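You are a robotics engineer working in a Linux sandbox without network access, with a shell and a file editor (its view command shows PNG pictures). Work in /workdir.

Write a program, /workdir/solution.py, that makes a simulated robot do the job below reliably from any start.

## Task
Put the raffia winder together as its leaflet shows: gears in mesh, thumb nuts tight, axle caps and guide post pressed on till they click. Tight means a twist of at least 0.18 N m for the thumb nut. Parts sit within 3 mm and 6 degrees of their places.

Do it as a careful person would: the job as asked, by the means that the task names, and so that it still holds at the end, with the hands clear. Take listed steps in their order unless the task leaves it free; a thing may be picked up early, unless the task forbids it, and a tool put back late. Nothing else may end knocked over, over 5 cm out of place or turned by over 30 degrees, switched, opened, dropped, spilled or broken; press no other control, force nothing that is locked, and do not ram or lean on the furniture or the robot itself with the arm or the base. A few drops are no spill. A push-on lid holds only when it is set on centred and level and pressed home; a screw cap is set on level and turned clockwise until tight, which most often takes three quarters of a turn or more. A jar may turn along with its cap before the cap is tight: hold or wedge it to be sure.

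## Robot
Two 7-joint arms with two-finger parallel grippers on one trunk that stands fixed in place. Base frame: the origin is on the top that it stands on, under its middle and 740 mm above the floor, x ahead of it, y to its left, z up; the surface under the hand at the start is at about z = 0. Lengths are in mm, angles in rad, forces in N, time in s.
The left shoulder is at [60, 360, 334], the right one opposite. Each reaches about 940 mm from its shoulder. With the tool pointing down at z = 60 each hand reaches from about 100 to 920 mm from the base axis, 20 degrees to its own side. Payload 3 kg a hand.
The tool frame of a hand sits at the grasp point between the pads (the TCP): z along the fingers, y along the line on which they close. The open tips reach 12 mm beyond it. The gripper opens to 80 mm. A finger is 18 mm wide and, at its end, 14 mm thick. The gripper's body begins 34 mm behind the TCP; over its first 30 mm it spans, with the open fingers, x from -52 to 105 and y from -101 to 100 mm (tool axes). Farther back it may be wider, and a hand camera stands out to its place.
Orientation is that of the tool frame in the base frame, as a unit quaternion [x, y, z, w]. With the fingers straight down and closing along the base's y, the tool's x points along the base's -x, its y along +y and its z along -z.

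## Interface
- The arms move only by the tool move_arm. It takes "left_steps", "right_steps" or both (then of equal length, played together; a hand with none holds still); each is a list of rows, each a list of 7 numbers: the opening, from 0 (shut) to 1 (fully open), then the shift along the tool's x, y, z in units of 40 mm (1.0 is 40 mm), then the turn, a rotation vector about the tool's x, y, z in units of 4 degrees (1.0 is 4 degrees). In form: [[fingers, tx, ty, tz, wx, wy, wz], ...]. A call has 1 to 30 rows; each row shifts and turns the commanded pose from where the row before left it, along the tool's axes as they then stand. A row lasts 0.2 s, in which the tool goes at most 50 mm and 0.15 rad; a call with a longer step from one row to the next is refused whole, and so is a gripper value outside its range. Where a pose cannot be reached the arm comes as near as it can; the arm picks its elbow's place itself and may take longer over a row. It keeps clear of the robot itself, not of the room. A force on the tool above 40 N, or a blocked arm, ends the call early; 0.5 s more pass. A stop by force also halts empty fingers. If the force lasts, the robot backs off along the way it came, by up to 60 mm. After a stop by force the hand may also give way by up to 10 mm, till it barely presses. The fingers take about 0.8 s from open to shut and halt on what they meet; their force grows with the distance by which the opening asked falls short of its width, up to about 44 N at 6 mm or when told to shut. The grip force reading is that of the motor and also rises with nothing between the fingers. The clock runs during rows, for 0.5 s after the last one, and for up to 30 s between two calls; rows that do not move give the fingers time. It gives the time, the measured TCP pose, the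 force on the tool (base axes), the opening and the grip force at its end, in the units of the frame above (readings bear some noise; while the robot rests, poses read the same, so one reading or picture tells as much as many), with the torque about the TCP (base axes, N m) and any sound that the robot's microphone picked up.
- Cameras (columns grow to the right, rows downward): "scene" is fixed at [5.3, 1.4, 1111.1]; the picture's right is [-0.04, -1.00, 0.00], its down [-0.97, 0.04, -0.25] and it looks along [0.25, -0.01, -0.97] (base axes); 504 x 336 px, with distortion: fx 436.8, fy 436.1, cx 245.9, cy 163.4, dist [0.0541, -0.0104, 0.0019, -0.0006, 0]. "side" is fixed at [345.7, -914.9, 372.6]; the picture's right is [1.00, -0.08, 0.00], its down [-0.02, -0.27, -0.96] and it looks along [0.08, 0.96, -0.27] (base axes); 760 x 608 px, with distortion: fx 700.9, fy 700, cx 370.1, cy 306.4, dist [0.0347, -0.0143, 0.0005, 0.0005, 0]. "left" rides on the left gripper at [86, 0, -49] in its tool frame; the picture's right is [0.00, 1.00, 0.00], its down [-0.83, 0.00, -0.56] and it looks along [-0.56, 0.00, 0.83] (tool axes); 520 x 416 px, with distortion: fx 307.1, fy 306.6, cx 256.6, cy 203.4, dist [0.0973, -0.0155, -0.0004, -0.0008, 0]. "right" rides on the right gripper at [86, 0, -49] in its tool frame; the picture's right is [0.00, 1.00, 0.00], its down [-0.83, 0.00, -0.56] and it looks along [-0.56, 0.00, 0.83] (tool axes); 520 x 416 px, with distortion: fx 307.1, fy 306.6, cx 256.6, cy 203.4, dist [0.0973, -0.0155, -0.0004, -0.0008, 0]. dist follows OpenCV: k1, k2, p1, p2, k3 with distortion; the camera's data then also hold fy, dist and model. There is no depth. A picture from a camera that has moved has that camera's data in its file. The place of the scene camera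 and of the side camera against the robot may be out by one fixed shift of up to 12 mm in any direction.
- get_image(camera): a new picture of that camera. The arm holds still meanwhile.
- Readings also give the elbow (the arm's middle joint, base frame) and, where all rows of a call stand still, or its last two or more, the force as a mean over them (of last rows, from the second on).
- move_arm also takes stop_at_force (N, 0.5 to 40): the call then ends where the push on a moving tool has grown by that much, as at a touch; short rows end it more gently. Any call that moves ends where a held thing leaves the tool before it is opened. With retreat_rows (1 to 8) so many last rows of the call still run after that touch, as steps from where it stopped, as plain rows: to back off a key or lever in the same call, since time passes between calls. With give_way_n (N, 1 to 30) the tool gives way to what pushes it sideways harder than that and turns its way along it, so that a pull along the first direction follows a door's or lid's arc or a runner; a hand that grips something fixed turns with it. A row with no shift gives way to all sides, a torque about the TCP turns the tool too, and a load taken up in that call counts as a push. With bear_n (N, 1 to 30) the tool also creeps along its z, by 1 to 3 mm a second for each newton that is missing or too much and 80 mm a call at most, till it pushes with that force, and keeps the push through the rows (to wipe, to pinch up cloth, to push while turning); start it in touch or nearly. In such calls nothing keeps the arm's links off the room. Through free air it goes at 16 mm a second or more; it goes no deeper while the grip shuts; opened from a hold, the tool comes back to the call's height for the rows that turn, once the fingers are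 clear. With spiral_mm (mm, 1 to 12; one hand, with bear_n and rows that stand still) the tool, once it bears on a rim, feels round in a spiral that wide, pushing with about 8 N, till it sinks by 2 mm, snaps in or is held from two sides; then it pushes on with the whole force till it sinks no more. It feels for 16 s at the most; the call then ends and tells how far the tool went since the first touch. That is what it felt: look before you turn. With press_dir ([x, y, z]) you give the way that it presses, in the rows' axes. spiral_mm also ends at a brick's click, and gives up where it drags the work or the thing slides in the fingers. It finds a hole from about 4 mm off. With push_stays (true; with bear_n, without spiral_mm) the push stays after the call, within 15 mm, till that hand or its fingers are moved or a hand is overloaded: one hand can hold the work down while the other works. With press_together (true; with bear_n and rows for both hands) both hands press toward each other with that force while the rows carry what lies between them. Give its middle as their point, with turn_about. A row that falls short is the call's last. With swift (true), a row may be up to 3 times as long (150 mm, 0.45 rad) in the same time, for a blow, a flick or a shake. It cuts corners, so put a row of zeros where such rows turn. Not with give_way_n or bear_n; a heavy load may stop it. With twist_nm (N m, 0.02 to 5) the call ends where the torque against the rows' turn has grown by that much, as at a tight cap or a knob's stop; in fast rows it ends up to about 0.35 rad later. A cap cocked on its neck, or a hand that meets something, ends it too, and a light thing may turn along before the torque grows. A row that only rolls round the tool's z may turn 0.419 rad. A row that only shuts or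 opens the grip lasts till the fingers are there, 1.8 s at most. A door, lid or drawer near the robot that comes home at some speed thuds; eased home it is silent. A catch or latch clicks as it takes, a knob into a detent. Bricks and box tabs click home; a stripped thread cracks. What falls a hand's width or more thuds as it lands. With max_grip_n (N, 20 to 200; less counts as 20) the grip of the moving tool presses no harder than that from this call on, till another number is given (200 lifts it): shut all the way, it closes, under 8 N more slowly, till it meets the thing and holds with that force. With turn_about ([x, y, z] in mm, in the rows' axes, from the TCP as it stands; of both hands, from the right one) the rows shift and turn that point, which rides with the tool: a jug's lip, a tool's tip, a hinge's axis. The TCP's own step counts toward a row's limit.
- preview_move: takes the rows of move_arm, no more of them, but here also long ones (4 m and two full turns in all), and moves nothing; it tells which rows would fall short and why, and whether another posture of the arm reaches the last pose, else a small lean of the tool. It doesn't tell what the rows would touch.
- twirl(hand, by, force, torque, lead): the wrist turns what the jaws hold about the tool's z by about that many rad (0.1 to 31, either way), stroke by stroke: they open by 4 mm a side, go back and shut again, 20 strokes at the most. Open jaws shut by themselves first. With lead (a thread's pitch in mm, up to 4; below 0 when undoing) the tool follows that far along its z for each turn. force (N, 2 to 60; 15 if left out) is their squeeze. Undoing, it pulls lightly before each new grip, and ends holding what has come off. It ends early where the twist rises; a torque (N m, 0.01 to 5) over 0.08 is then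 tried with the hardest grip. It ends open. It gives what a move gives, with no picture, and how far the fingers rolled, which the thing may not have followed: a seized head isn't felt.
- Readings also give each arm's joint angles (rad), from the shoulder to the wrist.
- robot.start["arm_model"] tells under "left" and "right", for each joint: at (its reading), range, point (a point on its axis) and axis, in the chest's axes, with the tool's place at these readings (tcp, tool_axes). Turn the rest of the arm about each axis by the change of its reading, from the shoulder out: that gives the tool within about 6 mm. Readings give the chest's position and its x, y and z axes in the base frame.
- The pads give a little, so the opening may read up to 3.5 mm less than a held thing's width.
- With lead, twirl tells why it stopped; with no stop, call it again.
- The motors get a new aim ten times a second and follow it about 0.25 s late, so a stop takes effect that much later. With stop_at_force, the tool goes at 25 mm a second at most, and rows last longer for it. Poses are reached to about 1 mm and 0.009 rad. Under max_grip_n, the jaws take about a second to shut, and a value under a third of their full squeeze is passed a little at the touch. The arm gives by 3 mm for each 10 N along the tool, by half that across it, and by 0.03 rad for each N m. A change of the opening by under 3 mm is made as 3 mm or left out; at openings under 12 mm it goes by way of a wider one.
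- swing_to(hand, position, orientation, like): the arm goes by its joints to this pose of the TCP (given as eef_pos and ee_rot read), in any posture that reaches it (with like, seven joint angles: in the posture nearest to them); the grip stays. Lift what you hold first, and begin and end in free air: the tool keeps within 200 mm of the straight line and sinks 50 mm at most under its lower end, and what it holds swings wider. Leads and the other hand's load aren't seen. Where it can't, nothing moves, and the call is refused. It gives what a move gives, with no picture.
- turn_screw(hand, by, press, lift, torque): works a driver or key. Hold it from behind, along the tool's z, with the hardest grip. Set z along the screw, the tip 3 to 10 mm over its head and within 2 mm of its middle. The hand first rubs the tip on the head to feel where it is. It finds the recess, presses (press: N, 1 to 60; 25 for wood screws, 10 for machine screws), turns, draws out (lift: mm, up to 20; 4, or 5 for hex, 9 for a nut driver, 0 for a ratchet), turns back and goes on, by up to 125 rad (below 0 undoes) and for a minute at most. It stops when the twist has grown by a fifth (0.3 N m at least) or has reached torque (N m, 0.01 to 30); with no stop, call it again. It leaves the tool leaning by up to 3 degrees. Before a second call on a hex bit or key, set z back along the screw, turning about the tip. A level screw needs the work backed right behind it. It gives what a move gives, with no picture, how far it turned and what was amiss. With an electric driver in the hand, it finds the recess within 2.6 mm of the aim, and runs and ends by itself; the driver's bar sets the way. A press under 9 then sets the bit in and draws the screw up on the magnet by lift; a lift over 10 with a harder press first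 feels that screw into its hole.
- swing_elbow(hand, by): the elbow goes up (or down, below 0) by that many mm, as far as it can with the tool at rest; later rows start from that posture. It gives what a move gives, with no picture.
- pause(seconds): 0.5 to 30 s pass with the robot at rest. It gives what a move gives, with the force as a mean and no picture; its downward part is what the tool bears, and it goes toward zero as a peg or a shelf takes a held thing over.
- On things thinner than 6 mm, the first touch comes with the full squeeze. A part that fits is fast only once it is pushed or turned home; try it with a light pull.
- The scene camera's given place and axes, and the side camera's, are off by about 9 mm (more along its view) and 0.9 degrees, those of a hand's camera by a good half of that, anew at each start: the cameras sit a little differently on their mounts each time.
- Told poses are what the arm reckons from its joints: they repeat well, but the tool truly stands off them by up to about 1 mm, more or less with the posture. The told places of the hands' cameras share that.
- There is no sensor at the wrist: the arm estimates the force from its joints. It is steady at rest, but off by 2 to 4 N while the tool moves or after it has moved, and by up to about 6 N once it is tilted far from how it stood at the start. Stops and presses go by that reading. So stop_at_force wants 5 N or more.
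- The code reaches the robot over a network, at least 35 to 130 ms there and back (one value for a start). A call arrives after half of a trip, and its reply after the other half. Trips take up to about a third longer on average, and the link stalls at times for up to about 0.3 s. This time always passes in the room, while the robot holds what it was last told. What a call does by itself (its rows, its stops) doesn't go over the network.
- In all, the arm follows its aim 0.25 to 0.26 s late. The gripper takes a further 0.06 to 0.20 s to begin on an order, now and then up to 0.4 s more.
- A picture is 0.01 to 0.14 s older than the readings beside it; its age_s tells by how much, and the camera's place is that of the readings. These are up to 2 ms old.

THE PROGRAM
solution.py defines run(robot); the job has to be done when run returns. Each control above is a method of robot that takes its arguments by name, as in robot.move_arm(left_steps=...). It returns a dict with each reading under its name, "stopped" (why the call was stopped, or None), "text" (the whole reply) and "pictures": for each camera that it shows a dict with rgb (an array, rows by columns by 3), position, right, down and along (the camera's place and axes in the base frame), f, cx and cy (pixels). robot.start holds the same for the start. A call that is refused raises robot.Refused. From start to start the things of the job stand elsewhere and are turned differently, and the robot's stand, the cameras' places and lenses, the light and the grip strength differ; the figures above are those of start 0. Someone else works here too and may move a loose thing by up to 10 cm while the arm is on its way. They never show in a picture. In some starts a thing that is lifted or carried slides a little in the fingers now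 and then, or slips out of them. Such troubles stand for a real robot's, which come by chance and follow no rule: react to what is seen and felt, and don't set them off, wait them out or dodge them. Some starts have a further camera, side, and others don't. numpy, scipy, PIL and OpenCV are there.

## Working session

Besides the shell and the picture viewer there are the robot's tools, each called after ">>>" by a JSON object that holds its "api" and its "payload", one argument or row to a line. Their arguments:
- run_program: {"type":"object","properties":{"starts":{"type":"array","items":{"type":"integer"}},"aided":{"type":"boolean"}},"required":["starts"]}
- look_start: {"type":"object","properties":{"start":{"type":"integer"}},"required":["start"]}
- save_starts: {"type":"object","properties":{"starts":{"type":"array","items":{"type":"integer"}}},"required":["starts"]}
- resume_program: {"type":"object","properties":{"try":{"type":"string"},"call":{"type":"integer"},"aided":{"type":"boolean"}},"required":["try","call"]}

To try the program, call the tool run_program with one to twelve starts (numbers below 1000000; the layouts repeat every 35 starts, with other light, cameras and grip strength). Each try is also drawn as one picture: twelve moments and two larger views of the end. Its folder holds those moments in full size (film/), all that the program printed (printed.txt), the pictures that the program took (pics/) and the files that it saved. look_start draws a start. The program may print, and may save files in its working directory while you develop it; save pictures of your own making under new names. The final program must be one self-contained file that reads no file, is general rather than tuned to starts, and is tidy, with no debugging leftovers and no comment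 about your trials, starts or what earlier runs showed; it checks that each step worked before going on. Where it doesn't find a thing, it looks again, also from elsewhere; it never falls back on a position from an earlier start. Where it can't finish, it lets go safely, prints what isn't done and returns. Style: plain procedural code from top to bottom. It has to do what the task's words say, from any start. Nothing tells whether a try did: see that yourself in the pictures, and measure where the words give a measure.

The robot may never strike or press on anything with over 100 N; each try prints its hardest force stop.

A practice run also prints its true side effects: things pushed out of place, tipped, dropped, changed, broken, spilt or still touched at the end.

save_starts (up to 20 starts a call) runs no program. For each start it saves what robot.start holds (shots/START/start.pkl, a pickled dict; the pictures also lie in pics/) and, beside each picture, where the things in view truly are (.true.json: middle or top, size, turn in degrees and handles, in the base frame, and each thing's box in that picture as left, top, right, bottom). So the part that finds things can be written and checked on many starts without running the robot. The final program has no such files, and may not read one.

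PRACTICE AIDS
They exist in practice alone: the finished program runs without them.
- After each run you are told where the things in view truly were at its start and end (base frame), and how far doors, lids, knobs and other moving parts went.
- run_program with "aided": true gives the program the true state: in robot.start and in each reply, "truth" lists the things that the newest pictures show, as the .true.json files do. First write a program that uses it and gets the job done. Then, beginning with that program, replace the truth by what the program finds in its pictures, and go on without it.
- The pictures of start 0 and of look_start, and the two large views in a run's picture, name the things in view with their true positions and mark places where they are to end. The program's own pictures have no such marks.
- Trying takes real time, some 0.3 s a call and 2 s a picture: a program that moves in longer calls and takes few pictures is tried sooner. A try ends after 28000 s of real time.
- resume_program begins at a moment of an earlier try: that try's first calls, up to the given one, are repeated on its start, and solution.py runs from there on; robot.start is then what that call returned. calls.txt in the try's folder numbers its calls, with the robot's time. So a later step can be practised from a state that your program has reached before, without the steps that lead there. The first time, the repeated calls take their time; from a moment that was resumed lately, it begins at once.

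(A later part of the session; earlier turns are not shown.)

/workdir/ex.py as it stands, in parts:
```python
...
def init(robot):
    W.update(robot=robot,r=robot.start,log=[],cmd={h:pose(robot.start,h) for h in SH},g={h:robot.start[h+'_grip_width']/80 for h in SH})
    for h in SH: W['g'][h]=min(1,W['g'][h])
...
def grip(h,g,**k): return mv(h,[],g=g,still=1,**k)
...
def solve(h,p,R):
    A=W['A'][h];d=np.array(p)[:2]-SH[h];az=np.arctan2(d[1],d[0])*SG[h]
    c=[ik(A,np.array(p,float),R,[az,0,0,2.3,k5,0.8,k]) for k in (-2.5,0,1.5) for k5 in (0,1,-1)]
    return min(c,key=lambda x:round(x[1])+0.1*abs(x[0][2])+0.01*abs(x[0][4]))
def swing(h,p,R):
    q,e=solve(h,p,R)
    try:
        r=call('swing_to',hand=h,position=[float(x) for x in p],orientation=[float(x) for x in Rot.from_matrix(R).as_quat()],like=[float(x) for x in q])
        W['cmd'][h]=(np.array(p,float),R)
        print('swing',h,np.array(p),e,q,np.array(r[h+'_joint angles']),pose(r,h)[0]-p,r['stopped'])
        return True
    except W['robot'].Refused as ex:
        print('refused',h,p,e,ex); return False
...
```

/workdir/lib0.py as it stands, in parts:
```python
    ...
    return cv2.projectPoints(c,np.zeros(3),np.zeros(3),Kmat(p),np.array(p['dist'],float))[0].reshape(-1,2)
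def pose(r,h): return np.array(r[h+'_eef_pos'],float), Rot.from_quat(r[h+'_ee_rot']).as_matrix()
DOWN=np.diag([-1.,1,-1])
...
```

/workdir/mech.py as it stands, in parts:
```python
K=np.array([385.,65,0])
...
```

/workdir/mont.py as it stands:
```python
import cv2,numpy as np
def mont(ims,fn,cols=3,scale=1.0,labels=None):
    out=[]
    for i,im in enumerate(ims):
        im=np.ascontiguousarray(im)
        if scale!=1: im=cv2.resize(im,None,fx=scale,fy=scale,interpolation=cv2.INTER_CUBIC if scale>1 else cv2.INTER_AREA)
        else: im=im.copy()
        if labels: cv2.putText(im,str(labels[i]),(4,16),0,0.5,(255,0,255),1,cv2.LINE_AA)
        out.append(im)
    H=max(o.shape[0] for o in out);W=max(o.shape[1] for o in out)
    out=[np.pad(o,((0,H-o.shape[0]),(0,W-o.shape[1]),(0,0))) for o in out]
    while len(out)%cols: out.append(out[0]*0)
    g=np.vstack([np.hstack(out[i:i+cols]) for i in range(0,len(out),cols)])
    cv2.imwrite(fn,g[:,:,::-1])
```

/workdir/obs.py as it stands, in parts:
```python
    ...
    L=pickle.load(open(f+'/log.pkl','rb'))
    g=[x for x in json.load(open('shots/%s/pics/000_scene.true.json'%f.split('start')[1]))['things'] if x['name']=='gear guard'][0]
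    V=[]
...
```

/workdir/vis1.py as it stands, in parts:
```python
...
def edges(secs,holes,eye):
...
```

View /workdir/v/a.png

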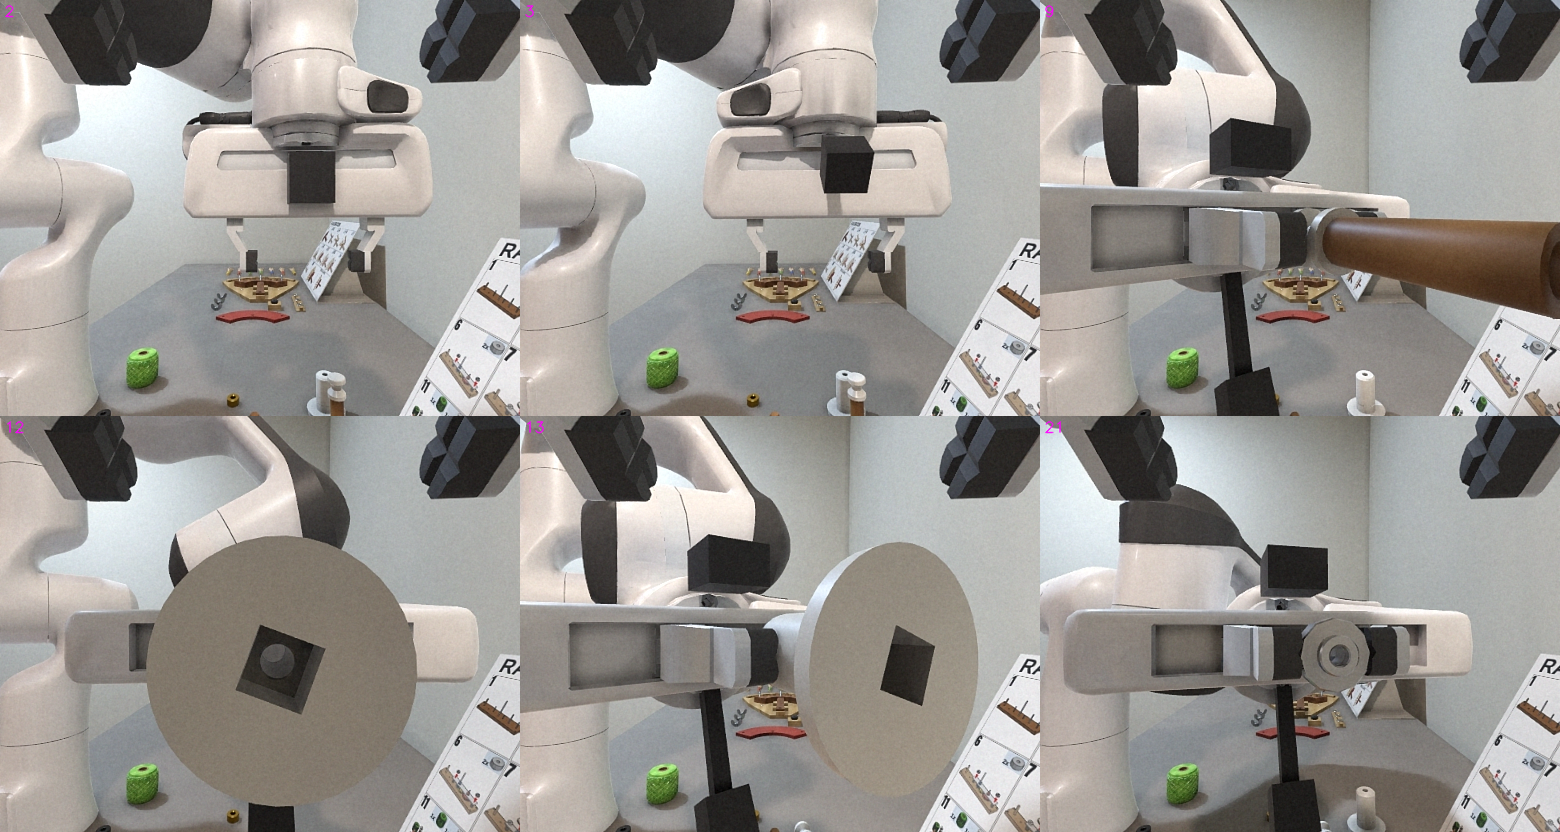

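```bash
mkdir -p /workdir/src && cd /workdir && cat > src/a_head.py <<'EOF'
"""Puts the raffia winder together in the order of its leaflet.

The base is found in the scene picture, and each hand camera is calibrated on it. The hand cameras
then find the loose parts by their outlines and colours. Every part is looked at again before it is
gripped, in the fingers before it is fitted, and in its place afterwards.

Lengths are in mm and angles in degrees. A pose is a pair of a position and a rotation matrix. The
kit's frame lies on the table under the middle of the base, x toward the leaflet, y along the base.
"""
import cv2
import numpy as np
from scipy.spatial.transform import Rotation

# ---------------------------------------------------------------------------------------- the kit

WOODEN_PIN, POST_HOLE, NEAR_STUD, TALL_AXLE, SHORT_AXLE, MEDIUM_AXLE, FAR_STUD = 148, 98, 52, -2, -41, -95, -158
PINS = {WOODEN_PIN: (5.4, 78), NEAR_STUD: (2.9, 63), TALL_AXLE: (4, 138), SHORT_AXLE: (4, 45),
        MEDIUM_AXLE: (4, 83), FAR_STUD: (2.9, 63)}  # place along the base: radius, top
GUARD_REST, POST_STAND = (115, 0, 12), (100, 190, 0)

# rounds: (x, y, bottom, top, radius); blocks: (bottom, top, half length, half width);
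# rings: (x, y, z, radius), edges that hide nothing; socket: (z, half side) of a square hole;
# teeth: their number; period: the smallest turn after which the thing looks the same;
# hold: (width, height of the fingertips) for the grip.
SHAPES = {
    'base': dict(blocks=[(0, 18, 42, 185)], rounds=[(0, y, 18, top - 3, r) for y, (r, top) in PINS.items()],
                 rings=[(0, POST_HOLE, 18, 5)] + [(x, y, 18.3, 3.5) for x in (-32, 32) for y in (-176, 176)]),
    'stand': dict(blocks=[(0, 16, 20, 20)]),
    'rest': dict(blocks=[(0, 12, 32, 5)]),
    'mast': dict(rounds=[(0, 0, 0, 85, 50)] + [(-0.2 * z, 0, 104 + z, 144 + z, 20) for z in range(0, 480, 40)],
                 blocks=[(84, 104, 76, 28)]),
    'pedestal': dict(rounds=[(0, 0, 0, 140, 72), (0, 0, 140, 400, 62), (-50, 0, 0, 90, 90)]),
    'guard': dict(blocks=[(0, 5, 22, 120)], period=360, hold=(44, 0),
                  rings=[(0, 105, 5, 3.2), (0, 51, 5, 11.5), (0, -42, 5, 11.5), (0, -105, 5, 3.2)]),
    'post': dict(rounds=[(0, 0, 16, 70, 8), (0, 0, 70, 73, 11.3), (0, 0, 88, 94, 11)], hold=(22, 76)),
    'large gear': dict(teeth=20, rounds=[(0, 0, 9.4, 24.4, 10.3)], blocks=[(24.4, 37.8, 7.05, 7.05)],
                       rings=[(0, 0, 39.7, 4.1)], period=90, hold=(20.6, 14)),
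    'middle gear': dict(teeth=16, rounds=[(0, 0, 9.4, 16.8, 10.4)], rings=[(0, 0, 16.8, 4.2)],
                        period=22.5, hold=(20.6, 11.5)),
    'small gear': dict(teeth=10, rounds=[(0, 0, 9.4, 24.4, 10.3)], blocks=[(24.4, 37.8, 7.05, 7.05)],
                       rings=[(0, 0, 39.7, 4.1)], period=180, hold=(20.6, 14)),
    'wheel': dict(rounds=[(0, 0, 0, 9.8, 35.9), (27.1, 0, 9.8, 38, 6.7)], socket=(9.8, 7.23),
                  period=360, hold=(72, 2)),
    'flange': dict(rounds=[(0, 0, 0, 4, 27.9), (0, 0, 4, 15.9, 10.8)], rings=[(0, 0, 15.9, 4.35)], hold=(21.6, 7)),
    'spool': dict(rounds=[(0, 0, 3, 45, 25.2)], rings=[(0, 0, 50, 21.8), (0, 0, 50, 6.6)], hold=(51, 30)),
    'reel': dict(rounds=[(0, 0, 0, 4.6, 28), (0, 0, 4.6, 50.2, 14)], rings=[(0, 0, 52.5, 12.2), (0, 0, 52.5, 4.3)],
                 hold=(28, 42)),
    'core': dict(rounds=[(0, 0, 0, 47.5, 17.95)], rings=[(0, 0, 47.5, 14.5)], hold=(36, 38)),
    'pillar': dict(rounds=[(0, 0, 0, 27.9, 8.9)], rings=[(0, 0, 27.9, 3.35)], hold=(18, 17)),
    'cap': dict(rounds=[(0, 0, 0, 15.7, 9.1)], hold=(18.2, 5)),
    'bush': dict(rounds=[(0, 0, 0, 9.3, 9.3)], rings=[(0, 0, 9.3, 4.25)], hold=(18.6, 1.7)),
    'nut': dict(rounds=[(0, 0, 4, 13.6, 12.6)], rings=[(0, 0, 13.6, 3.1)], hold=(25.5, 4.5)),
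}
LOOSE = {'large gear': 1, 'middle gear': 1, 'small gear': 1, 'wheel': 1, 'flange': 1, 'spool': 1, 'reel': 1,
         'core': 1, 'pillar': 2, 'cap': 2, 'bush': 3, 'nut': 2}
LEAFLET_SLOPE = np.array([0.48, 0, 0.877])

# -------------------------------------------------------------------------------------- the robot

HANDS = ('left', 'right')
SIDE = {'left': 1, 'right': -1}
SHOULDER = {hand: np.array([60, 360.0 * SIDE[hand], 334]) for hand in HANDS}
CAMERA_PLACE, CAMERA_LOOK = np.array([86, 0, -49.0]), np.array([-0.56, 0, 0.83])
UP = np.array([0, 0, 1.0])
TIPS = 12.3

# Boxes in the tool frame, (x from, x to, y from, y to, front end in z); all reach back to the wrist.
# The fingers' y counts from the pad's face.
FINGER_BOXES = np.array([[-9, 9, 0, 15, TIPS], [-10, 10, 8, 20, -3], [-11, 11, 8, 25, -11], [-11, 11, 8, 30, -18]])
BODY_BOXES = np.array([[-21, 21, -102, 102, -34], [-53, -21, -17, 17, -45], [21, 40, -6, 6, -83],
                       [40, 56, -6, 6, -77], [56, 72, -6, 6, -70], [72, 108, -15, 15, -44],
                       [-26, 26, -102, 102, -90], [-45, 45, -45, 45, -100], [-70, 70, -70, 70, -125]], float)

state = {}


class Trouble(Exception):
    """A step cannot be finished."""


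# --------------------------------------------------------------------------------------- geometry

def unit(v):
    return v / np.maximum(np.linalg.norm(v, axis=-1, keepdims=True), 1e-9)


def wrap(angle, period=360):
    return (angle + period / 2) % period - period / 2


def turn(x=0, y=0, z=0):
    """The rotation matrix of a rotation vector."""
    return cv2.Rodrigues(np.radians([x, y, z]).astype(float))[0]


def turn_vector(rotation):
    return np.degrees(Rotation.from_matrix(rotation).as_rotvec())


def yaw_of(rotation):
    return np.degrees(np.arctan2(rotation[1, 0] - rotation[0, 1], rotation[0, 0] + rotation[1, 1]))


def placed(pose, points):
    return np.asarray(points, float) @ pose[1].T + pose[0]


def local(pose, points):
    return (np.asarray(points, float) - pose[0]) @ pose[1]


def compose(outer, inner):
    return placed(outer, inner[0]), outer[1] @ inner[1]


def inverse(pose):
    return -pose[0] @ pose[1], pose[1].T


def upright(position, yaw=0):
    return np.array(position, float), turn(z=yaw)


def shifted(pose, shift):
    return pose[0] + shift, pose[1]


def mesh(*axes):
    """All combinations of the values along the axes, one to a row."""
    return np.stack(np.meshgrid(*axes, indexing='ij'), -1).reshape(-1, len(axes)).astype(float)


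def ring(x, y, z, radius, count=28):
    """Points on a level circle, and the directions of the circle there."""
    angles = (np.arange(count) + 0.5) * 2 * np.pi / count
    out = np.stack([np.cos(angles), np.sin(angles), 0 * angles], 1)
    return [x, y, z] + radius * out, np.cross(UP, out)


def line(start, end, count):
    start, end = np.array(start, float), np.array(end, float)
    share = (np.arange(count)[:, None] + 0.5) / count
    return start + share * (end - start), np.tile(unit(end - start), (count, 1))


def rectangle(z, half_x, half_y):
    corners = [(half_x, half_y, z), (-half_x, half_y, z), (-half_x, -half_y, z), (half_x, -half_y, z)]
    counts = [int(4 + half / 5) for half in (half_x, half_y, half_x, half_y)]
    return [line(corners[i], corners[(i + 1) % 4], counts[i]) for i in range(4)]


def join(pieces):
    return np.vstack([piece[0] for piece in pieces]), np.vstack([piece[1] for piece in pieces])


def tooth_outline(teeth):
    pitch = 1.5 * teeth
    flank = [(pitch - 3.6, 2.3), (pitch, 2.2), (pitch + 2.7, 0.96)]
    tooth = [(r, -half / r) for r, half in flank] + [(r, half / r) for r, half in flank[::-1]]
    corners = np.array([[r * np.cos(a + k * 2 * np.pi / teeth), r * np.sin(a + k * 2 * np.pi / teeth), 9.4]
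                        for k in range(teeth) for r, a in tooth])
    following = np.roll(corners, -1, 0)
    return (corners + following) / 2, unit(following - corners)


def solids(kind, teeth_by=2.7):
    """The cylinders of a thing; a gear's disc reaches that far beyond its pitch circle."""
    shape = SHAPES[kind]
    disc = [(0, 0, 0, 9.4, 1.5 * shape['teeth'] + teeth_by)] if 'teeth' in shape else []
    return disc + shape.get('rounds', [])


def radius_of(kind):
    return max([np.hypot(x, y) + r for x, y, _, _, r in solids(kind)]
               + [np.hypot(*block[2:]) for block in SHAPES[kind].get('blocks', [])])


def height_of(kind):
    shape = SHAPES[kind]
    return max([solid[3] for solid in solids(kind)] + [mark[2] for mark in shape.get('rings', [])]
               + [block[1] for block in shape.get('blocks', [])])


def behind_box(points, eye, low, high):
    """Which points a box hides from the eye."""
    ray = eye - points
    ray[np.abs(ray) < 1e-9] = 1e-9
    a, b = (low - points) / ray, (high - points) / ray
    return np.maximum(np.minimum(a, b).max(1), 0) < np.minimum(np.maximum(a, b).min(1), 1)


def behind_shape(kind, points, eye, grow=-0.3):
    """Which points a thing hides from the eye, all in the thing's own frame."""
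    hidden = np.zeros(len(points), bool)
    ray = eye - points
    rise = np.where(np.abs(ray[:, 2]) < 1e-9, 1e-9, ray[:, 2])
    for x, y, bottom, top, radius in solids(kind, 2.7 if grow > 0 else -3.6):
        a, b = (bottom - grow - points[:, 2]) / rise, (top + grow - points[:, 2]) / rise
        enter, leave = np.maximum(np.minimum(a, b), 0), np.minimum(np.maximum(a, b), 1)
        out = points[:, :2] - [x, y]
        nearest = np.clip(-(out * ray[:, :2]).sum(1) / ((ray[:, :2] ** 2).sum(1) + 1e-9), enter, leave)
        hidden |= (enter < leave) & (np.hypot(*(out + nearest[:, None] * ray[:, :2]).T) < radius + grow)
    for bottom, top, half_x, half_y in SHAPES[kind].get('blocks', []):
        hidden |= behind_box(points, eye, np.array([-half_x, -half_y, bottom]) - grow,
                             np.array([half_x, half_y, top]) + grow)
    return hidden


def outline(kind, eye):
    """Points and directions of the edges that a thing shows to the eye, in its own frame."""
    if kind == 'leaflet':
        rows = [line(s * LEAFLET_SLOPE + [0, -200, 3], s * LEAFLET_SLOPE + [0, 200, 3], 30) for s in (0, 98, 186, 303)]
        columns = [line([0, y, 3], 270 * LEAFLET_SLOPE + [0, y, 3], 20) for y in (-207.5, -40, 119, 207.5)]
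        return join(rows + columns)
    shape = SHAPES[kind]
    pieces = [ring(*mark, 16) for mark in shape.get('rings', [])]
    for x, y, bottom, top, radius in shape.get('rounds', []):
        if kind != 'base':
            pieces += [ring(x, y, bottom, radius), ring(x, y, top, radius)]
        toward = eye[:2] - [x, y]
        spread = np.arccos(min(radius / max(np.linalg.norm(toward), 1e-9), 1))
        for angle in np.arctan2(toward[1], toward[0]) + np.array([-spread, spread]):
            foot = [x + radius * np.cos(angle), y + radius * np.sin(angle)]
            pieces.append(line([*foot, bottom], [*foot, top], int(min(1 + (top - bottom) / 3, 10))))
    for bottom, top, half_x, half_y in shape.get('blocks', []):
        pieces += rectangle(top, half_x, half_y)
    if 'socket' in shape:
        pieces += rectangle(*shape['socket'], shape['socket'][1])
    if 'teeth' in shape:
        pieces.append(tooth_outline(shape['teeth']))
    points, directions = join(pieces)
    shown = ~behind_shape(kind, points, eye)
    return points[shown], directions[shown]

EOF
cat > src/b_vision.py <<'EOF'

# --------------------------------------------------------------------------------------- pictures

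def make_view(picture, tool=None, opening=80):
    """A picture with its camera's data, its edges, and the hand that took it."""
    rgb = picture['rgb'].astype(np.float32)
    tones = cv2.GaussianBlur(16 * np.sqrt(rgb + 8), (0, 0), 0.7)
    logs = np.log(cv2.GaussianBlur(rgb, (0, 0), 1.0) + 6)
    axes = Rotation.from_matrix(np.array([picture['right'], picture['down'], picture['along']]).T).as_matrix()
    told = np.array(picture['position'], float), axes
    lens = picture['f'], picture.get('fy', picture['f']), picture['cx'], picture['cy'], *picture['dist']
    return dict(tones=tones, grain=cv2.GaussianBlur(grain(tones), (0, 0), 1.0), logs=logs, told=told, camera=told,
                lens=lens, tool=tool, opening=opening)


def grain(tones):
    """The direction of the edges at each pixel, as a doubled angle whose length tells how distinct it is."""
    across, down = (cv2.Sobel(tones, cv2.CV_32F, *order, scale=1 / 8) for order in ((1, 0), (0, 1)))
    a, b, c = (across * across).mean(2), (down * down).mean(2), (across * down).mean(2)
    return np.dstack([a - b, 2 * c]) / (a + b + 4)[..., None]


def corrected(view, fix):
    """The view with its camera shifted and turned on its mount."""
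    return dict(view, camera=compose(view['told'], (fix[:3], turn(*fix[3:6]))))


def project(view, points):
    seen = local(view['camera'], points)
    f, fy, cx, cy, k1, k2, p1, p2, k3 = view['lens']
    depth = np.maximum(seen[..., 2], 1e-3)
    x, y = np.clip(seen[..., 0] / depth, -1.3, 1.3), np.clip(seen[..., 1] / depth, -1.3, 1.3)
    r2 = x * x + y * y
    bulge = 1 + r2 * (k1 + r2 * (k2 + r2 * k3))
    return np.stack([f * (x * bulge + 2 * p1 * x * y + p2 * (r2 + 2 * x * x)) + cx,
                     fy * (y * bulge + p1 * (r2 + 2 * y * y) + 2 * p2 * x * y) + cy], -1)


def sample(image, pixels, mode=cv2.INTER_LINEAR):
    """The image's values at a table of pixels."""
    values = cv2.remap(image, pixels.astype(np.float32), None, mode, borderMode=cv2.BORDER_REPLICATE)
    return values.reshape(*pixels.shape[:2], -1)


def in_frame(view, pixels, margin=3):
    size = np.array(view['tones'].shape[1::-1])
    return ((pixels > margin) & (pixels < size - 1 - margin)).all(-1)


def in_sight(view, points, others=(), margin=1):
    """Which points lie in the picture, hidden neither by the fingers nor by the other things."""
    eye = view['camera'][0]
    shown = in_frame(view, project(view, points))
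    if view['tool']:
        for mirror in ([1, 1, 1], [1, -1, 1]):
            pad = [0, view['opening'] / 2, 0]
            seen, origin = (local(view['tool'], p) * mirror - pad for p in (points, eye))
            for x0, x1, y0, y1, front in FINGER_BOXES:
                shown &= ~behind_box(seen, origin, np.array([x0, y0, -40]) - margin, np.array([x1, y1, front]) + margin)
    for other in others:
        seen, origin = local(other['pose'], points), local(other['pose'], eye)
        if other['kind'] == 'leaflet':
            slab = upright([0, 0, 0])[0], turn(y=np.degrees(np.arcsin(LEAFLET_SLOPE[0])))
            shown &= ~behind_box(local(slab, seen), local(slab, origin), [-5, -215, 0], [30, 215, 310])
        else:
            shown &= ~behind_shape(other['kind'], seen, origin, margin)
    return shown


def edges_in(view, kind, pose, others=()):
    """The edges of a thing that the view should show, in its own frame, and their share of all its edges."""
    points, directions = outline(kind, local(pose, view['camera'][0]))
    shown = in_sight(view, placed(pose, points), others)
    return points[shown], directions[shown], shown.mean()


def edge_match(view, points, directions):
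    """For rows of points: how well the picture's edges run along the given directions, up to 1."""
    pixels = project(view, points)
    along = unit(project(view, points + 0.2 * directions) - pixels)
    found = sample(view['grain'], pixels)
    match = found[..., 0] * (along[..., 1] ** 2 - along[..., 0] ** 2) - 2 * found[..., 1] * along.prod(-1)
    return (match * in_frame(view, pixels)).mean(-1)


def edge_gaps(image, view, points, directions, reach):
    """For each point: its pixel, the normal there, how far along it the picture's edge lies, and a weight."""
    pixels = project(view, points)
    along = unit(project(view, points + 0.2 * directions) - pixels)
    normals = along[:, ::-1] * [1, -1]
    steps = np.arange(-reach - 1, reach + 1.01, 0.5)
    cuts = pixels[:, None] + steps[:, None] * normals[:, None]
    profile = sum(sample(image, cuts + k * along[:, None], cv2.INTER_CUBIC) for k in (-1, 0, 1)) / 3
    slope = np.sqrt(((profile[:, 2:] - profile[:, :-2]) ** 2).mean(2))
    steps, before, middle, after = steps[2:-2], slope[:, :-2], slope[:, 1:-1], slope[:, 2:]
    peaks = (middle >= after) & (middle > before)
    best = np.argmax(peaks * np.sqrt(middle) * np.exp(-(steps / reach) ** 2), 1)
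    a, b, c = (values[np.arange(len(points)), best] for values in (before, middle, after))
    gaps = steps[best] + 0.25 * np.clip((a - c) / np.minimum(a - 2 * b + c, -1e-6), -1, 1)
    return pixels, normals, gaps, 4 * peaks.any(1) * b * b / (b * b + 16) / (1 + (gaps / (0.35 * reach)) ** 2)


def nudged(pose, change, frame=np.eye(3)):
    """The pose shifted and turned in place, along and about the axes of the frame."""
    return pose[0] + frame @ change[:3], turn(*(frame @ change[3:])) @ pose[1]


def search_pose(views, kind, pose, shifts, yaws=(0,), others=()):
    """The best of the shifted and turned poses, with its match."""
    best = pose, -1
    for yaw in yaws:
        trial = pose[0], pose[1] @ turn(z=yaw)
        total, weight = np.zeros(len(shifts)), 1e-9
        for view in views:
            points, directions, share = edges_in(view, kind, trial, others)
            if len(points) >= 8:
                total += share * edge_match(view, placed(trial, points) + shifts[:, None], directions @ trial[1].T)
                weight += share
        if total.max() / weight > best[1]:
            best = shifted(trial, shifts[total.argmax()]), total.max() / weight
    return best


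def fit_pose(views, kind, pose, freedom, others=(), frame=np.eye(3), reaches=(3, 2.5, 2, 2)):
    """Draws a thing's outline onto the edges in the views; freedom tells how far it may shift and turn."""
    change, stiffness = np.zeros(6), 1 / np.maximum(freedom, 1e-3) ** 2
    for reach in reaches:
        normal, pull = np.diag(stiffness), -stiffness * change
        trial = nudged(pose, change, frame)
        for view in views:
            points, directions, _ = edges_in(view, kind, trial, others)
            if len(points) < 8:
                continue
            pixels, normals, gaps, weights = edge_gaps(view['tones'], view, placed(trial, points),
                                                       directions @ trial[1].T, reach)
            slopes = np.stack([((project(view, placed(nudged(trial, step, frame), points)) - pixels) * normals).sum(1)
                               for step in 0.01 * np.eye(6)], 1) / 0.01
            normal += slopes.T @ (slopes * weights[:, None])
            pull += slopes.T @ (weights * gaps)
        change += np.linalg.solve(normal, pull)
    return search_pose(views, kind, nudged(pose, change, frame), np.zeros((1, 3)), others=others)


def flatten(view, image, xs, ys, z):
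    """The image as it lies on a level plane, rows along x and columns along y, and where it is known."""
    pixels = project(view, mesh(xs, ys, [z]).reshape(len(xs), len(ys), 3))
    return sample(image, pixels), in_frame(view, pixels)


# ------------------------------------------------------------- the base, the cameras, the leaflet

def woodiness(view):
    warmth = view['logs'][..., 0] - view['logs'][..., 2]
    return np.clip((warmth - np.percentile(warmth, 25) - 0.3) / 0.3, 0, 1).astype(np.float32)


def find_base(views, middle, reach, yaws, cell=4):
    """The pose and match of the wooden bar of the base's size that stands out best."""
    steps = np.arange(-reach - 220, reach + 221, cell)
    xs, ys = middle[0] + steps, middle[1] + steps
    flats = [flatten(view, woodiness(view), xs, ys, 12) for view in views]
    wood = sum(flat[..., 0] * known for flat, known in flats) / np.maximum(sum(known for _, known in flats), 1)
    offsets = mesh(*[np.arange(-220, 221, cell)] * 2, [0])
    best = None, -1
    for yaw in yaws:
        beyond = (np.abs(offsets @ turn(z=yaw))[:, :2] - [43, 186]).max(1)
        bar, border = np.clip(0.5 - beyond / cell, 0, 1), np.clip(0.5 - (np.abs(beyond - 12) - 12) / cell, 0, 1)
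        pattern = (bar / bar.sum() - border / border.sum()).reshape(int(len(offsets) ** 0.5), -1)
        match = cv2.matchTemplate(wood.astype(np.float32), pattern.astype(np.float32), cv2.TM_CCORR)
        if match.max() > best[1]:
            row, column = np.unravel_index(match.argmax(), match.shape)
            best = upright([xs[row] + 220, ys[column] + 220, 0], yaw), match.max()
    return best


def calibrate(views, kit):
    """How a hand's camera sits on its mount and where that hand finds the kit, with the outline's match."""
    spread = np.array([6, 6, 9, 0.6, 0.6, 0.6, 8, 8, 2])
    values = np.zeros(9)

    def model(view, guess):
        return corrected(view, guess), nudged(kit, np.array([guess[6], guess[7], 0, 0, 0, guess[8]]))

    for reach in (30, 20, 12, 6, 5, 4, 3, 3, 2, 2):
        normal, pull = np.diag(1 / spread ** 2), -values / spread ** 2
        for view in views:
            seen, pose = model(view, values)
            eye = local(pose, seen['camera'][0])
            if reach > 5:
                points, directions = join(rectangle(18, 42, 185))
                points[(np.cross(directions, UP) * (eye - points)).sum(1) > 0, 2] = 0
                image = 90 * woodiness(view)
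            else:
                guard = outline('guard', eye - GUARD_REST)
                points, directions = join([outline('base', eye), (guard[0] + GUARD_REST, guard[1])])
                image = view['tones']
            pixels, normals, gaps, weights = edge_gaps(image, seen, placed(pose, points), directions @ pose[1].T, reach)
            weights *= in_sight(seen, placed(pose, points), margin=3)
            moved = [model(view, values + step) for step in 0.01 * np.eye(9)]
            slopes = np.stack([((project(v, placed(p, points)) - pixels) * normals).sum(1) for v, p in moved], 1) / 0.01
            own, own_pull = slopes.T @ (slopes * weights[:, None]), slopes.T @ (weights * gaps)
            # Each view's told pose has a small error of its own, which is eliminated here.
            share = own[:, :6] @ np.linalg.inv(own[:6, :6] + np.diag(1 / np.repeat([0.3, 0.04], 3) ** 2))
            normal += own - share @ own[:6]
            pull += own_pull - share @ own_pull[:6]
        values += np.linalg.solve(normal, pull)
    pose = model(views[0], values)[1]
    match = search_pose([corrected(view, values) for view in views], 'base', pose, np.zeros((1, 3)))[1]
    return values[:6], pose, match


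def find_leaflet(views, kit):
    """The pose of the leaflet behind the base, by its edges and the lines between its pictures."""
    pose = compose(kit, upright([170, 0, 0]))
    blurred = [dict(view, grain=cv2.GaussianBlur(view['grain'], (0, 0), 1.5)) for view in views]
    pose, _ = search_pose(blurred, 'leaflet', pose, mesh(range(-36, 40, 3), range(-75, 76, 3), [0]) @ kit[1].T,
                          np.arange(-6, 6.1, 1))
    return search_pose(views, 'leaflet', pose, mesh(range(-3, 4), range(-3, 4), [0]), np.arange(-1, 1.1, 0.25))

EOF
cat > tv.py <<'EOF'
import pickle,json,time,sys
exec(open('src/a_head.py').read()+open('src/b_vision.py').read())
from mont import mont
np.set_printoptions(suppress=True,precision=2,linewidth=200)
def truth(s):
    return json.load(open(f'shots/{s%35}/pics/000_scene.true.json'))['things']
def truekit(s):
    g=[x for x in truth(s) if x['name']=='gear guard'][0];R=turn(z=g['yaw']+90)
    return np.array([*g['centre'][:2],0])-R@[115,0,0],R
def toolpose(r,h): return np.array(r[h+'_eef_pos'],float),Rotation.from_quat(r[h+'_ee_rot']).as_matrix()
def lview(l):
    h=l['hand']
    v=make_view(l['pic']) if h=='scene' else make_view(l['pic'],toolpose(l['r'],h),l['r'][h+'_grip_width'])
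    v['rgb']=l['pic']['rgb'];v['name']=l['name'];v['hand']=h;return v
def draw(v,X,scale=1,col=(0,255,0),im=None):
    if im is None: im=cv2.resize(v['rgb'],None,fx=scale,fy=scale,interpolation=cv2.INTER_CUBIC)
    for u in project(v,X): cv2.circle(im,(int(round((u[0]+.5)*scale-.5)),int(round((u[1]+.5)*scale-.5))),int(scale>1.4),col,-1)
    return im
def drawthing(v,kind,pose,scale=1,im=None,col=(0,255,0)):
    return draw(v,placed(pose,edges_in(v,kind,pose)[0]),scale,col,im)
EOF
export OMP_NUM_THREADS=1 OPENBLAS_NUM_THREADS=1; cat > t1.py <<'EOF'
exec(open('tv.py').read())
t=time.time()
for s in range(35):
    st=pickle.load(open(f'shots/{s}/start.pkl','rb'));v=make_view(st['pictures']['scene'])
    p,m=find_base([v],[380,0],400,range(-88,90,4));K=truekit(s)
    print(s,(p[0]-K[0])[:2].round(),round(yaw_of(p[1])-yaw_of(K[1])),round(m,2),end=' | ')
print(time.time()-t)
for s in (4,18,28):
    L=pickle.load(open(f'runs/008_start{s}/log.pkl','rb'));K=truekit(s);A=[]
    for h in HANDS:
        V=[lview(l) for l in L if l['hand']==h and l['name'] in('survey','base','guard')]
        S=[v for v in V if v['name']=='survey'][:4];Bv=[v for v in V if v['name']=='base']
        k,m=find_base(S,K[0]+[20,-20,0],60,range(-6,7));print(s,h,(k[0]-K[0])[:2],yaw_of(k[1]),m)
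        for sub in (Bv,Bv[0:7:2]+Bv[3:7:2],Bv[0:7:2]+Bv[3:7:2]+S):
            t=time.time();fix,p,m=calibrate(sub,k);print('   ',len(sub),fix,(p[0]-K[0])[:2],round(yaw_of(p[1]),2),round(m,2),round(time.time()-t,1))
        A+=[corrected(v,fix) for v in S+Bv[:3]]
    t=time.time();lp,m=find_leaflet(A,K);print('leaflet',local(K,lp[0]),yaw_of(lp[1]),m,time.time()-t)
EOF
python t1.py
```

```text
0 [-5. 15.] 0 0.89 | 1 [1. 3.] 0 0.9 | 2 [15.  3.] 0 0.88 | 3 [-1. -1.] 0 0.88 | 4 [23. -1.] 0 0.89 | 5 [7. 7.] 0 0.9 | 6 [-25.  -1.] 0 0.84 | 7 [ 5. 16.] 1 0.83 | 8 [35. -1.] 0 0.87 | 9 [3. 7.] 0 0.89 | 10 [-11.  -3.] 0 0.91 | 11 [ -1. -19.] 0 0.88 | 12 [ 7. 13.] 0 0.89 | 13 [-9. -1.] 0 0.9 | 14 [19. 11.] 0 0.87 | 15 [ 3. 23.] 0 0.88 | 16 [ 7. 11.] 0 0.89 | 17 [-9. 11.] 0 0.88 | 18 [35.  3.] 0 0.87 | 19 [-9. 17.] 0 0.89 | 20 [-13.   7.] 0 0.85 | 21 [5. 1.] 0 0.9 | 22 [-7. 19.] 0 0.9 | 23 [-7. -1.] 0 0.88 | 24 [-1. 23.] 0 0.89 | 25 [15.  3.] 0 0.88 | 26 [15. -5.] 0 0.83 | 27 [-5. -5.] 0 0.87 | 28 [-5. 11.] 0 0.89 | 29 [-5.  9.] 0 0.85 | 30 [-5.  3.] 0 0.86 | 31 [23. 11.] 0 0.9 | 32 [-13.  15.] 0 0.85 | 33 [ -5. -13.] 0 0.88 | 34 [ 3. 15.] 0 0.9 | 3.1380186080932617
4 left [0. 8.] 0.0 0.75658554
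    10 [ -3.79  -2.8  -13.04  -0.63   0.1    0.39] [1.34 0.17] 0.11 0.66 0.4
    6 [ -3.76  -2.81 -12.99  -0.62   0.08   0.39] [1.31 0.16] 0.11 0.67 0.2
    10 [ -3.66  -2.75 -12.96  -0.63   0.07   0.39] [1.29 0.31] 0.11 0.66 0.4
4 right [-8. -4.] 1.0 0.8241059
    10 [-2.08  3.67 -9.37 -0.15 -0.34 -0.11] [-0.28 -0.02] -0.06 0.64 0.3
    6 [-2.    3.68 -9.42 -0.16 -0.35 -0.11] [-0.28 -0.04] -0.07 0.63 0.2
    10 [-2.17  3.61 -9.49 -0.17 -0.31 -0.18] [-0.34 -0.09] 0.01 0.63 0.3
leaflet [178.   3.   0.] -0.25 0.669152316970673 1.1942951679229736
18 left [8. 0.] -1.0 0.6485807
    10 [ 0.25 -2.32 10.26  0.24 -0.38 -0.14] [ 0.66 -0.09] 0.02 0.67 0.3
    6 [ 0.2  -2.24 10.31  0.25 -0.38 -0.13] [0.71 0.04] 0.02 0.68 0.2
    10 [ 0.27 -2.18 10.11  0.28 -0.35 -0.16] [0.56 0.23] 0.04 0.65 0.3
18 right [-4.  4.] 0.0 0.7907437
    10 [-4.    1.85 12.47 -0.01  0.09  0.44] [-0.07  0.94] 0.15 0.65 0.3
    6 [-3.98  1.79 12.43 -0.01  0.09  0.44] [-0.13  0.92] 0.14 0.64 0.2
    10 [-3.86  1.78 12.33 -0.02  0.1   0.5 ] [-0.19  0.75] 0.05 0.62 0.3
leaflet [154.  12.   0.] 0.0 0.6536621966216029 1.033543586730957
28 left [ 8. -8.] 1.0 0.74876785
    10 [-0.82 -5.06 10.4  -0.03 -0.3   0.1 ] [ 0.12 -0.34] 0.04 0.65 0.4
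    6 [-0.92 -5.18 10.31 -0.05 -0.3   0.12] [ 0.06 -0.46] 0.02 0.65 0.2
    10 [-0.76 -5.17 10.5  -0.04 -0.32  0.09] [ 0.1  -0.39] 0.03 0.65 0.3
28 right [ 0. -4.] -1.0 0.8306828
    10 [-1.91  3.24  3.84 -0.31  0.36 -0.81] [0.16 0.13] -0.02 0.65 0.4
    6 [-1.98  3.19  3.78 -0.33  0.37 -0.81] [0.18 0.14] -0.02 0.64 0.2
    10 [-1.99  3.23  3.74 -0.34  0.4  -0.87] [0.21 0.16] 0.03 0.63 0.4
leaflet [174. -15.   0.] 1.0 0.6870728532206073 1.1697125434875488
```

```bash
cd /workdir && export OMP_NUM_THREADS=1 OPENBLAS_NUM_THREADS=1; cat >> tv.py <<'EOF'
NAME={'brass bush':'bush','hand wheel':'wheel','card core':'core','top flange':'flange','small raffia spool':'spool','thumb nut':'nut','gear guard':'guard'}
def trueparts(T):
    out=[]
    for x in T:
        k=NAME.get(x['name'],x['name'])
        if k in SHAPES: out.append(dict(kind=k,pose=upright([*x['centre'][:2],x['foot_top_z'][0]],x['yaw']+(11.25 if k=='middle gear' else 90 if k=='guard' else 0)),tilt=x['tilt']))
    return out
EOF
cat > t1.py <<'EOF'
exec(open('tv.py').read())
def skin(kind):
    x,y,b,t,r=solids(kind,-3.6)[0]
    return np.vstack([ring(0,0,t,r-1.8,20)[0],ring(0,0,(b+t)/2,r,20)[0]])
D={}
def add(v,T,span):
    lg=v['logs'];ch=np.dstack([lg[...,0]-lg[...,1],lg[...,2]-lg[...,1],lg.mean(2)])
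    for t in T:
        if t['kind']=='guard': continue
        if edges_in(v,t['kind'],t['pose'])[2]<.9: continue
        p,m=search_pose([v],t['kind'],t['pose'],mesh(*[np.arange(-span,span+.1,1)]*2,[0]))
        if m<.3: continue
        P=skin(t['kind']);P=P[~behind_shape(t['kind'],P,local(p,v['camera'][0]))]
        c=np.median(sample(ch,project(v,placed(p,P))[None])[0],0)
        bg=np.median(sample(ch,project(v,placed(p,np.vstack([ring(0,0,0,radius_of(t['kind'])+d,40)[0] for d in (12,25,40)])))[None])[0],0)
        D.setdefault(t['kind'],[]).append([*(c-bg),m,*bg])
for s in (4,18,28):
    L=pickle.load(open(f'runs/008_start{s}/log.pkl','rb'));K=truekit(s);T=trueparts(truth(s))
    for h in HANDS:
        V=[lview(l) for l in L if l['hand']==h]
        fix=calibrate([v for v in V if v['name']=='base'],K)[0]
        for v in V[::2]: add(corrected(v,fix),T,2)
for s in range(35):
    st=pickle.load(open(f'shots/{s}/start.pkl','rb'));T=trueparts(truth(s))
    for h in HANDS: add(make_view(st['pictures'][h],toolpose(st,h)),T,16)
for k,d in D.items():
    d=np.array(d);hue=np.degrees(np.arctan2(d[:,1],d[:,0]));hue=wrap(hue-np.median(hue))+np.median(hue);q=lambda x:np.percentile(x,[0,10,50,90,100])
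    print(f'{k:12s}',len(d),'hue',q(hue).round(),'sat',q(np.hypot(d[:,0],d[:,1])),'l',q(d[:,2]),'m',q(d[:,3]))
d=np.vstack(list(D.values()));print(q(d[:,4]),q(d[:,5]),q(d[:,6]))
EOF
python t1.py
```

```text
bush         83 hue [-231.  -81.  -78.  -74.  -68.] sat [0.05 0.53 0.76 0.88 0.99] l [-0.88 -0.5  -0.21  0.11  0.3 ] m [0.52 0.71 0.77 0.83 0.88]
pillar       88 hue [105. 115. 126. 132. 141.] sat [0.03 0.05 0.09 0.15 0.43] l [-0.82 -0.73 -0.55 -0.41 -0.25] m [0.38 0.59 0.72 0.81 0.86]
core         23 hue [-66. -64. -63. -59. -57.] sat [0.13 0.17 0.19 0.21 0.26] l [-0.09 -0.07  0.03  0.15  0.23] m [0.7  0.71 0.78 0.82 0.85]
flange       18 hue [-53. -50. -45. -38. -33.] sat [0.48 0.52 0.66 0.73 0.78] l [-0.31 -0.24 -0.15 -0.07 -0.03] m [0.69 0.71 0.75 0.8  0.83]
spool        33 hue [-123. -122. -119. -116. -114.] sat [0.65 0.67 0.74 0.78 0.83] l [-0.31 -0.23 -0.11  0.04  0.18] m [0.56 0.58 0.65 0.73 0.78]
nut          58 hue [123. 126. 138. 215. 306.] sat [0.01 0.01 0.05 0.13 0.17] l [-0.12  0.01  0.13  0.36  0.69] m [0.31 0.49 0.64 0.77 0.81]
wheel        25 hue [-152. -146. -145. -143. -142.] sat [0.44 0.5  0.62 0.75 0.82] l [-0.56 -0.4  -0.33 -0.22 -0.18] m [0.63 0.67 0.71 0.79 0.82]
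reel         7 hue [120. 132. 143. 286. 304.] sat [0.02 0.03 0.04 0.06 0.07] l [0.   0.07 0.16 0.29 0.34] m [0.59 0.6  0.67 0.7  0.72]
middle gear  11 hue [-88. -87. -85. -82. -76.] sat [0.46 0.53 0.89 1.   1.07] l [-0.12 -0.09  0.01  0.16  0.19] m [0.45 0.47 0.56 0.61 0.62]
small gear   10 hue [118. 120. 122. 128. 131.] sat [0.67 0.69 0.76 0.86 0.93] l [-1.09 -1.09 -0.75 -0.56 -0.55] m [0.32 0.35 0.48 0.55 0.56]
large gear   10 hue [-4. -4. -2. -1. -0.] sat [0.54 0.55 0.75 0.93 0.93] l [-0.48 -0.43 -0.31 -0.22 -0.16] m [0.36 0.39 0.44 0.54 0.6 ]
[-0.08  0.01  0.07  0.13  0.35] [-0.39 -0.16 -0.09 -0.02  0.05] [4.26 4.59 4.89 5.09 5.24]
```

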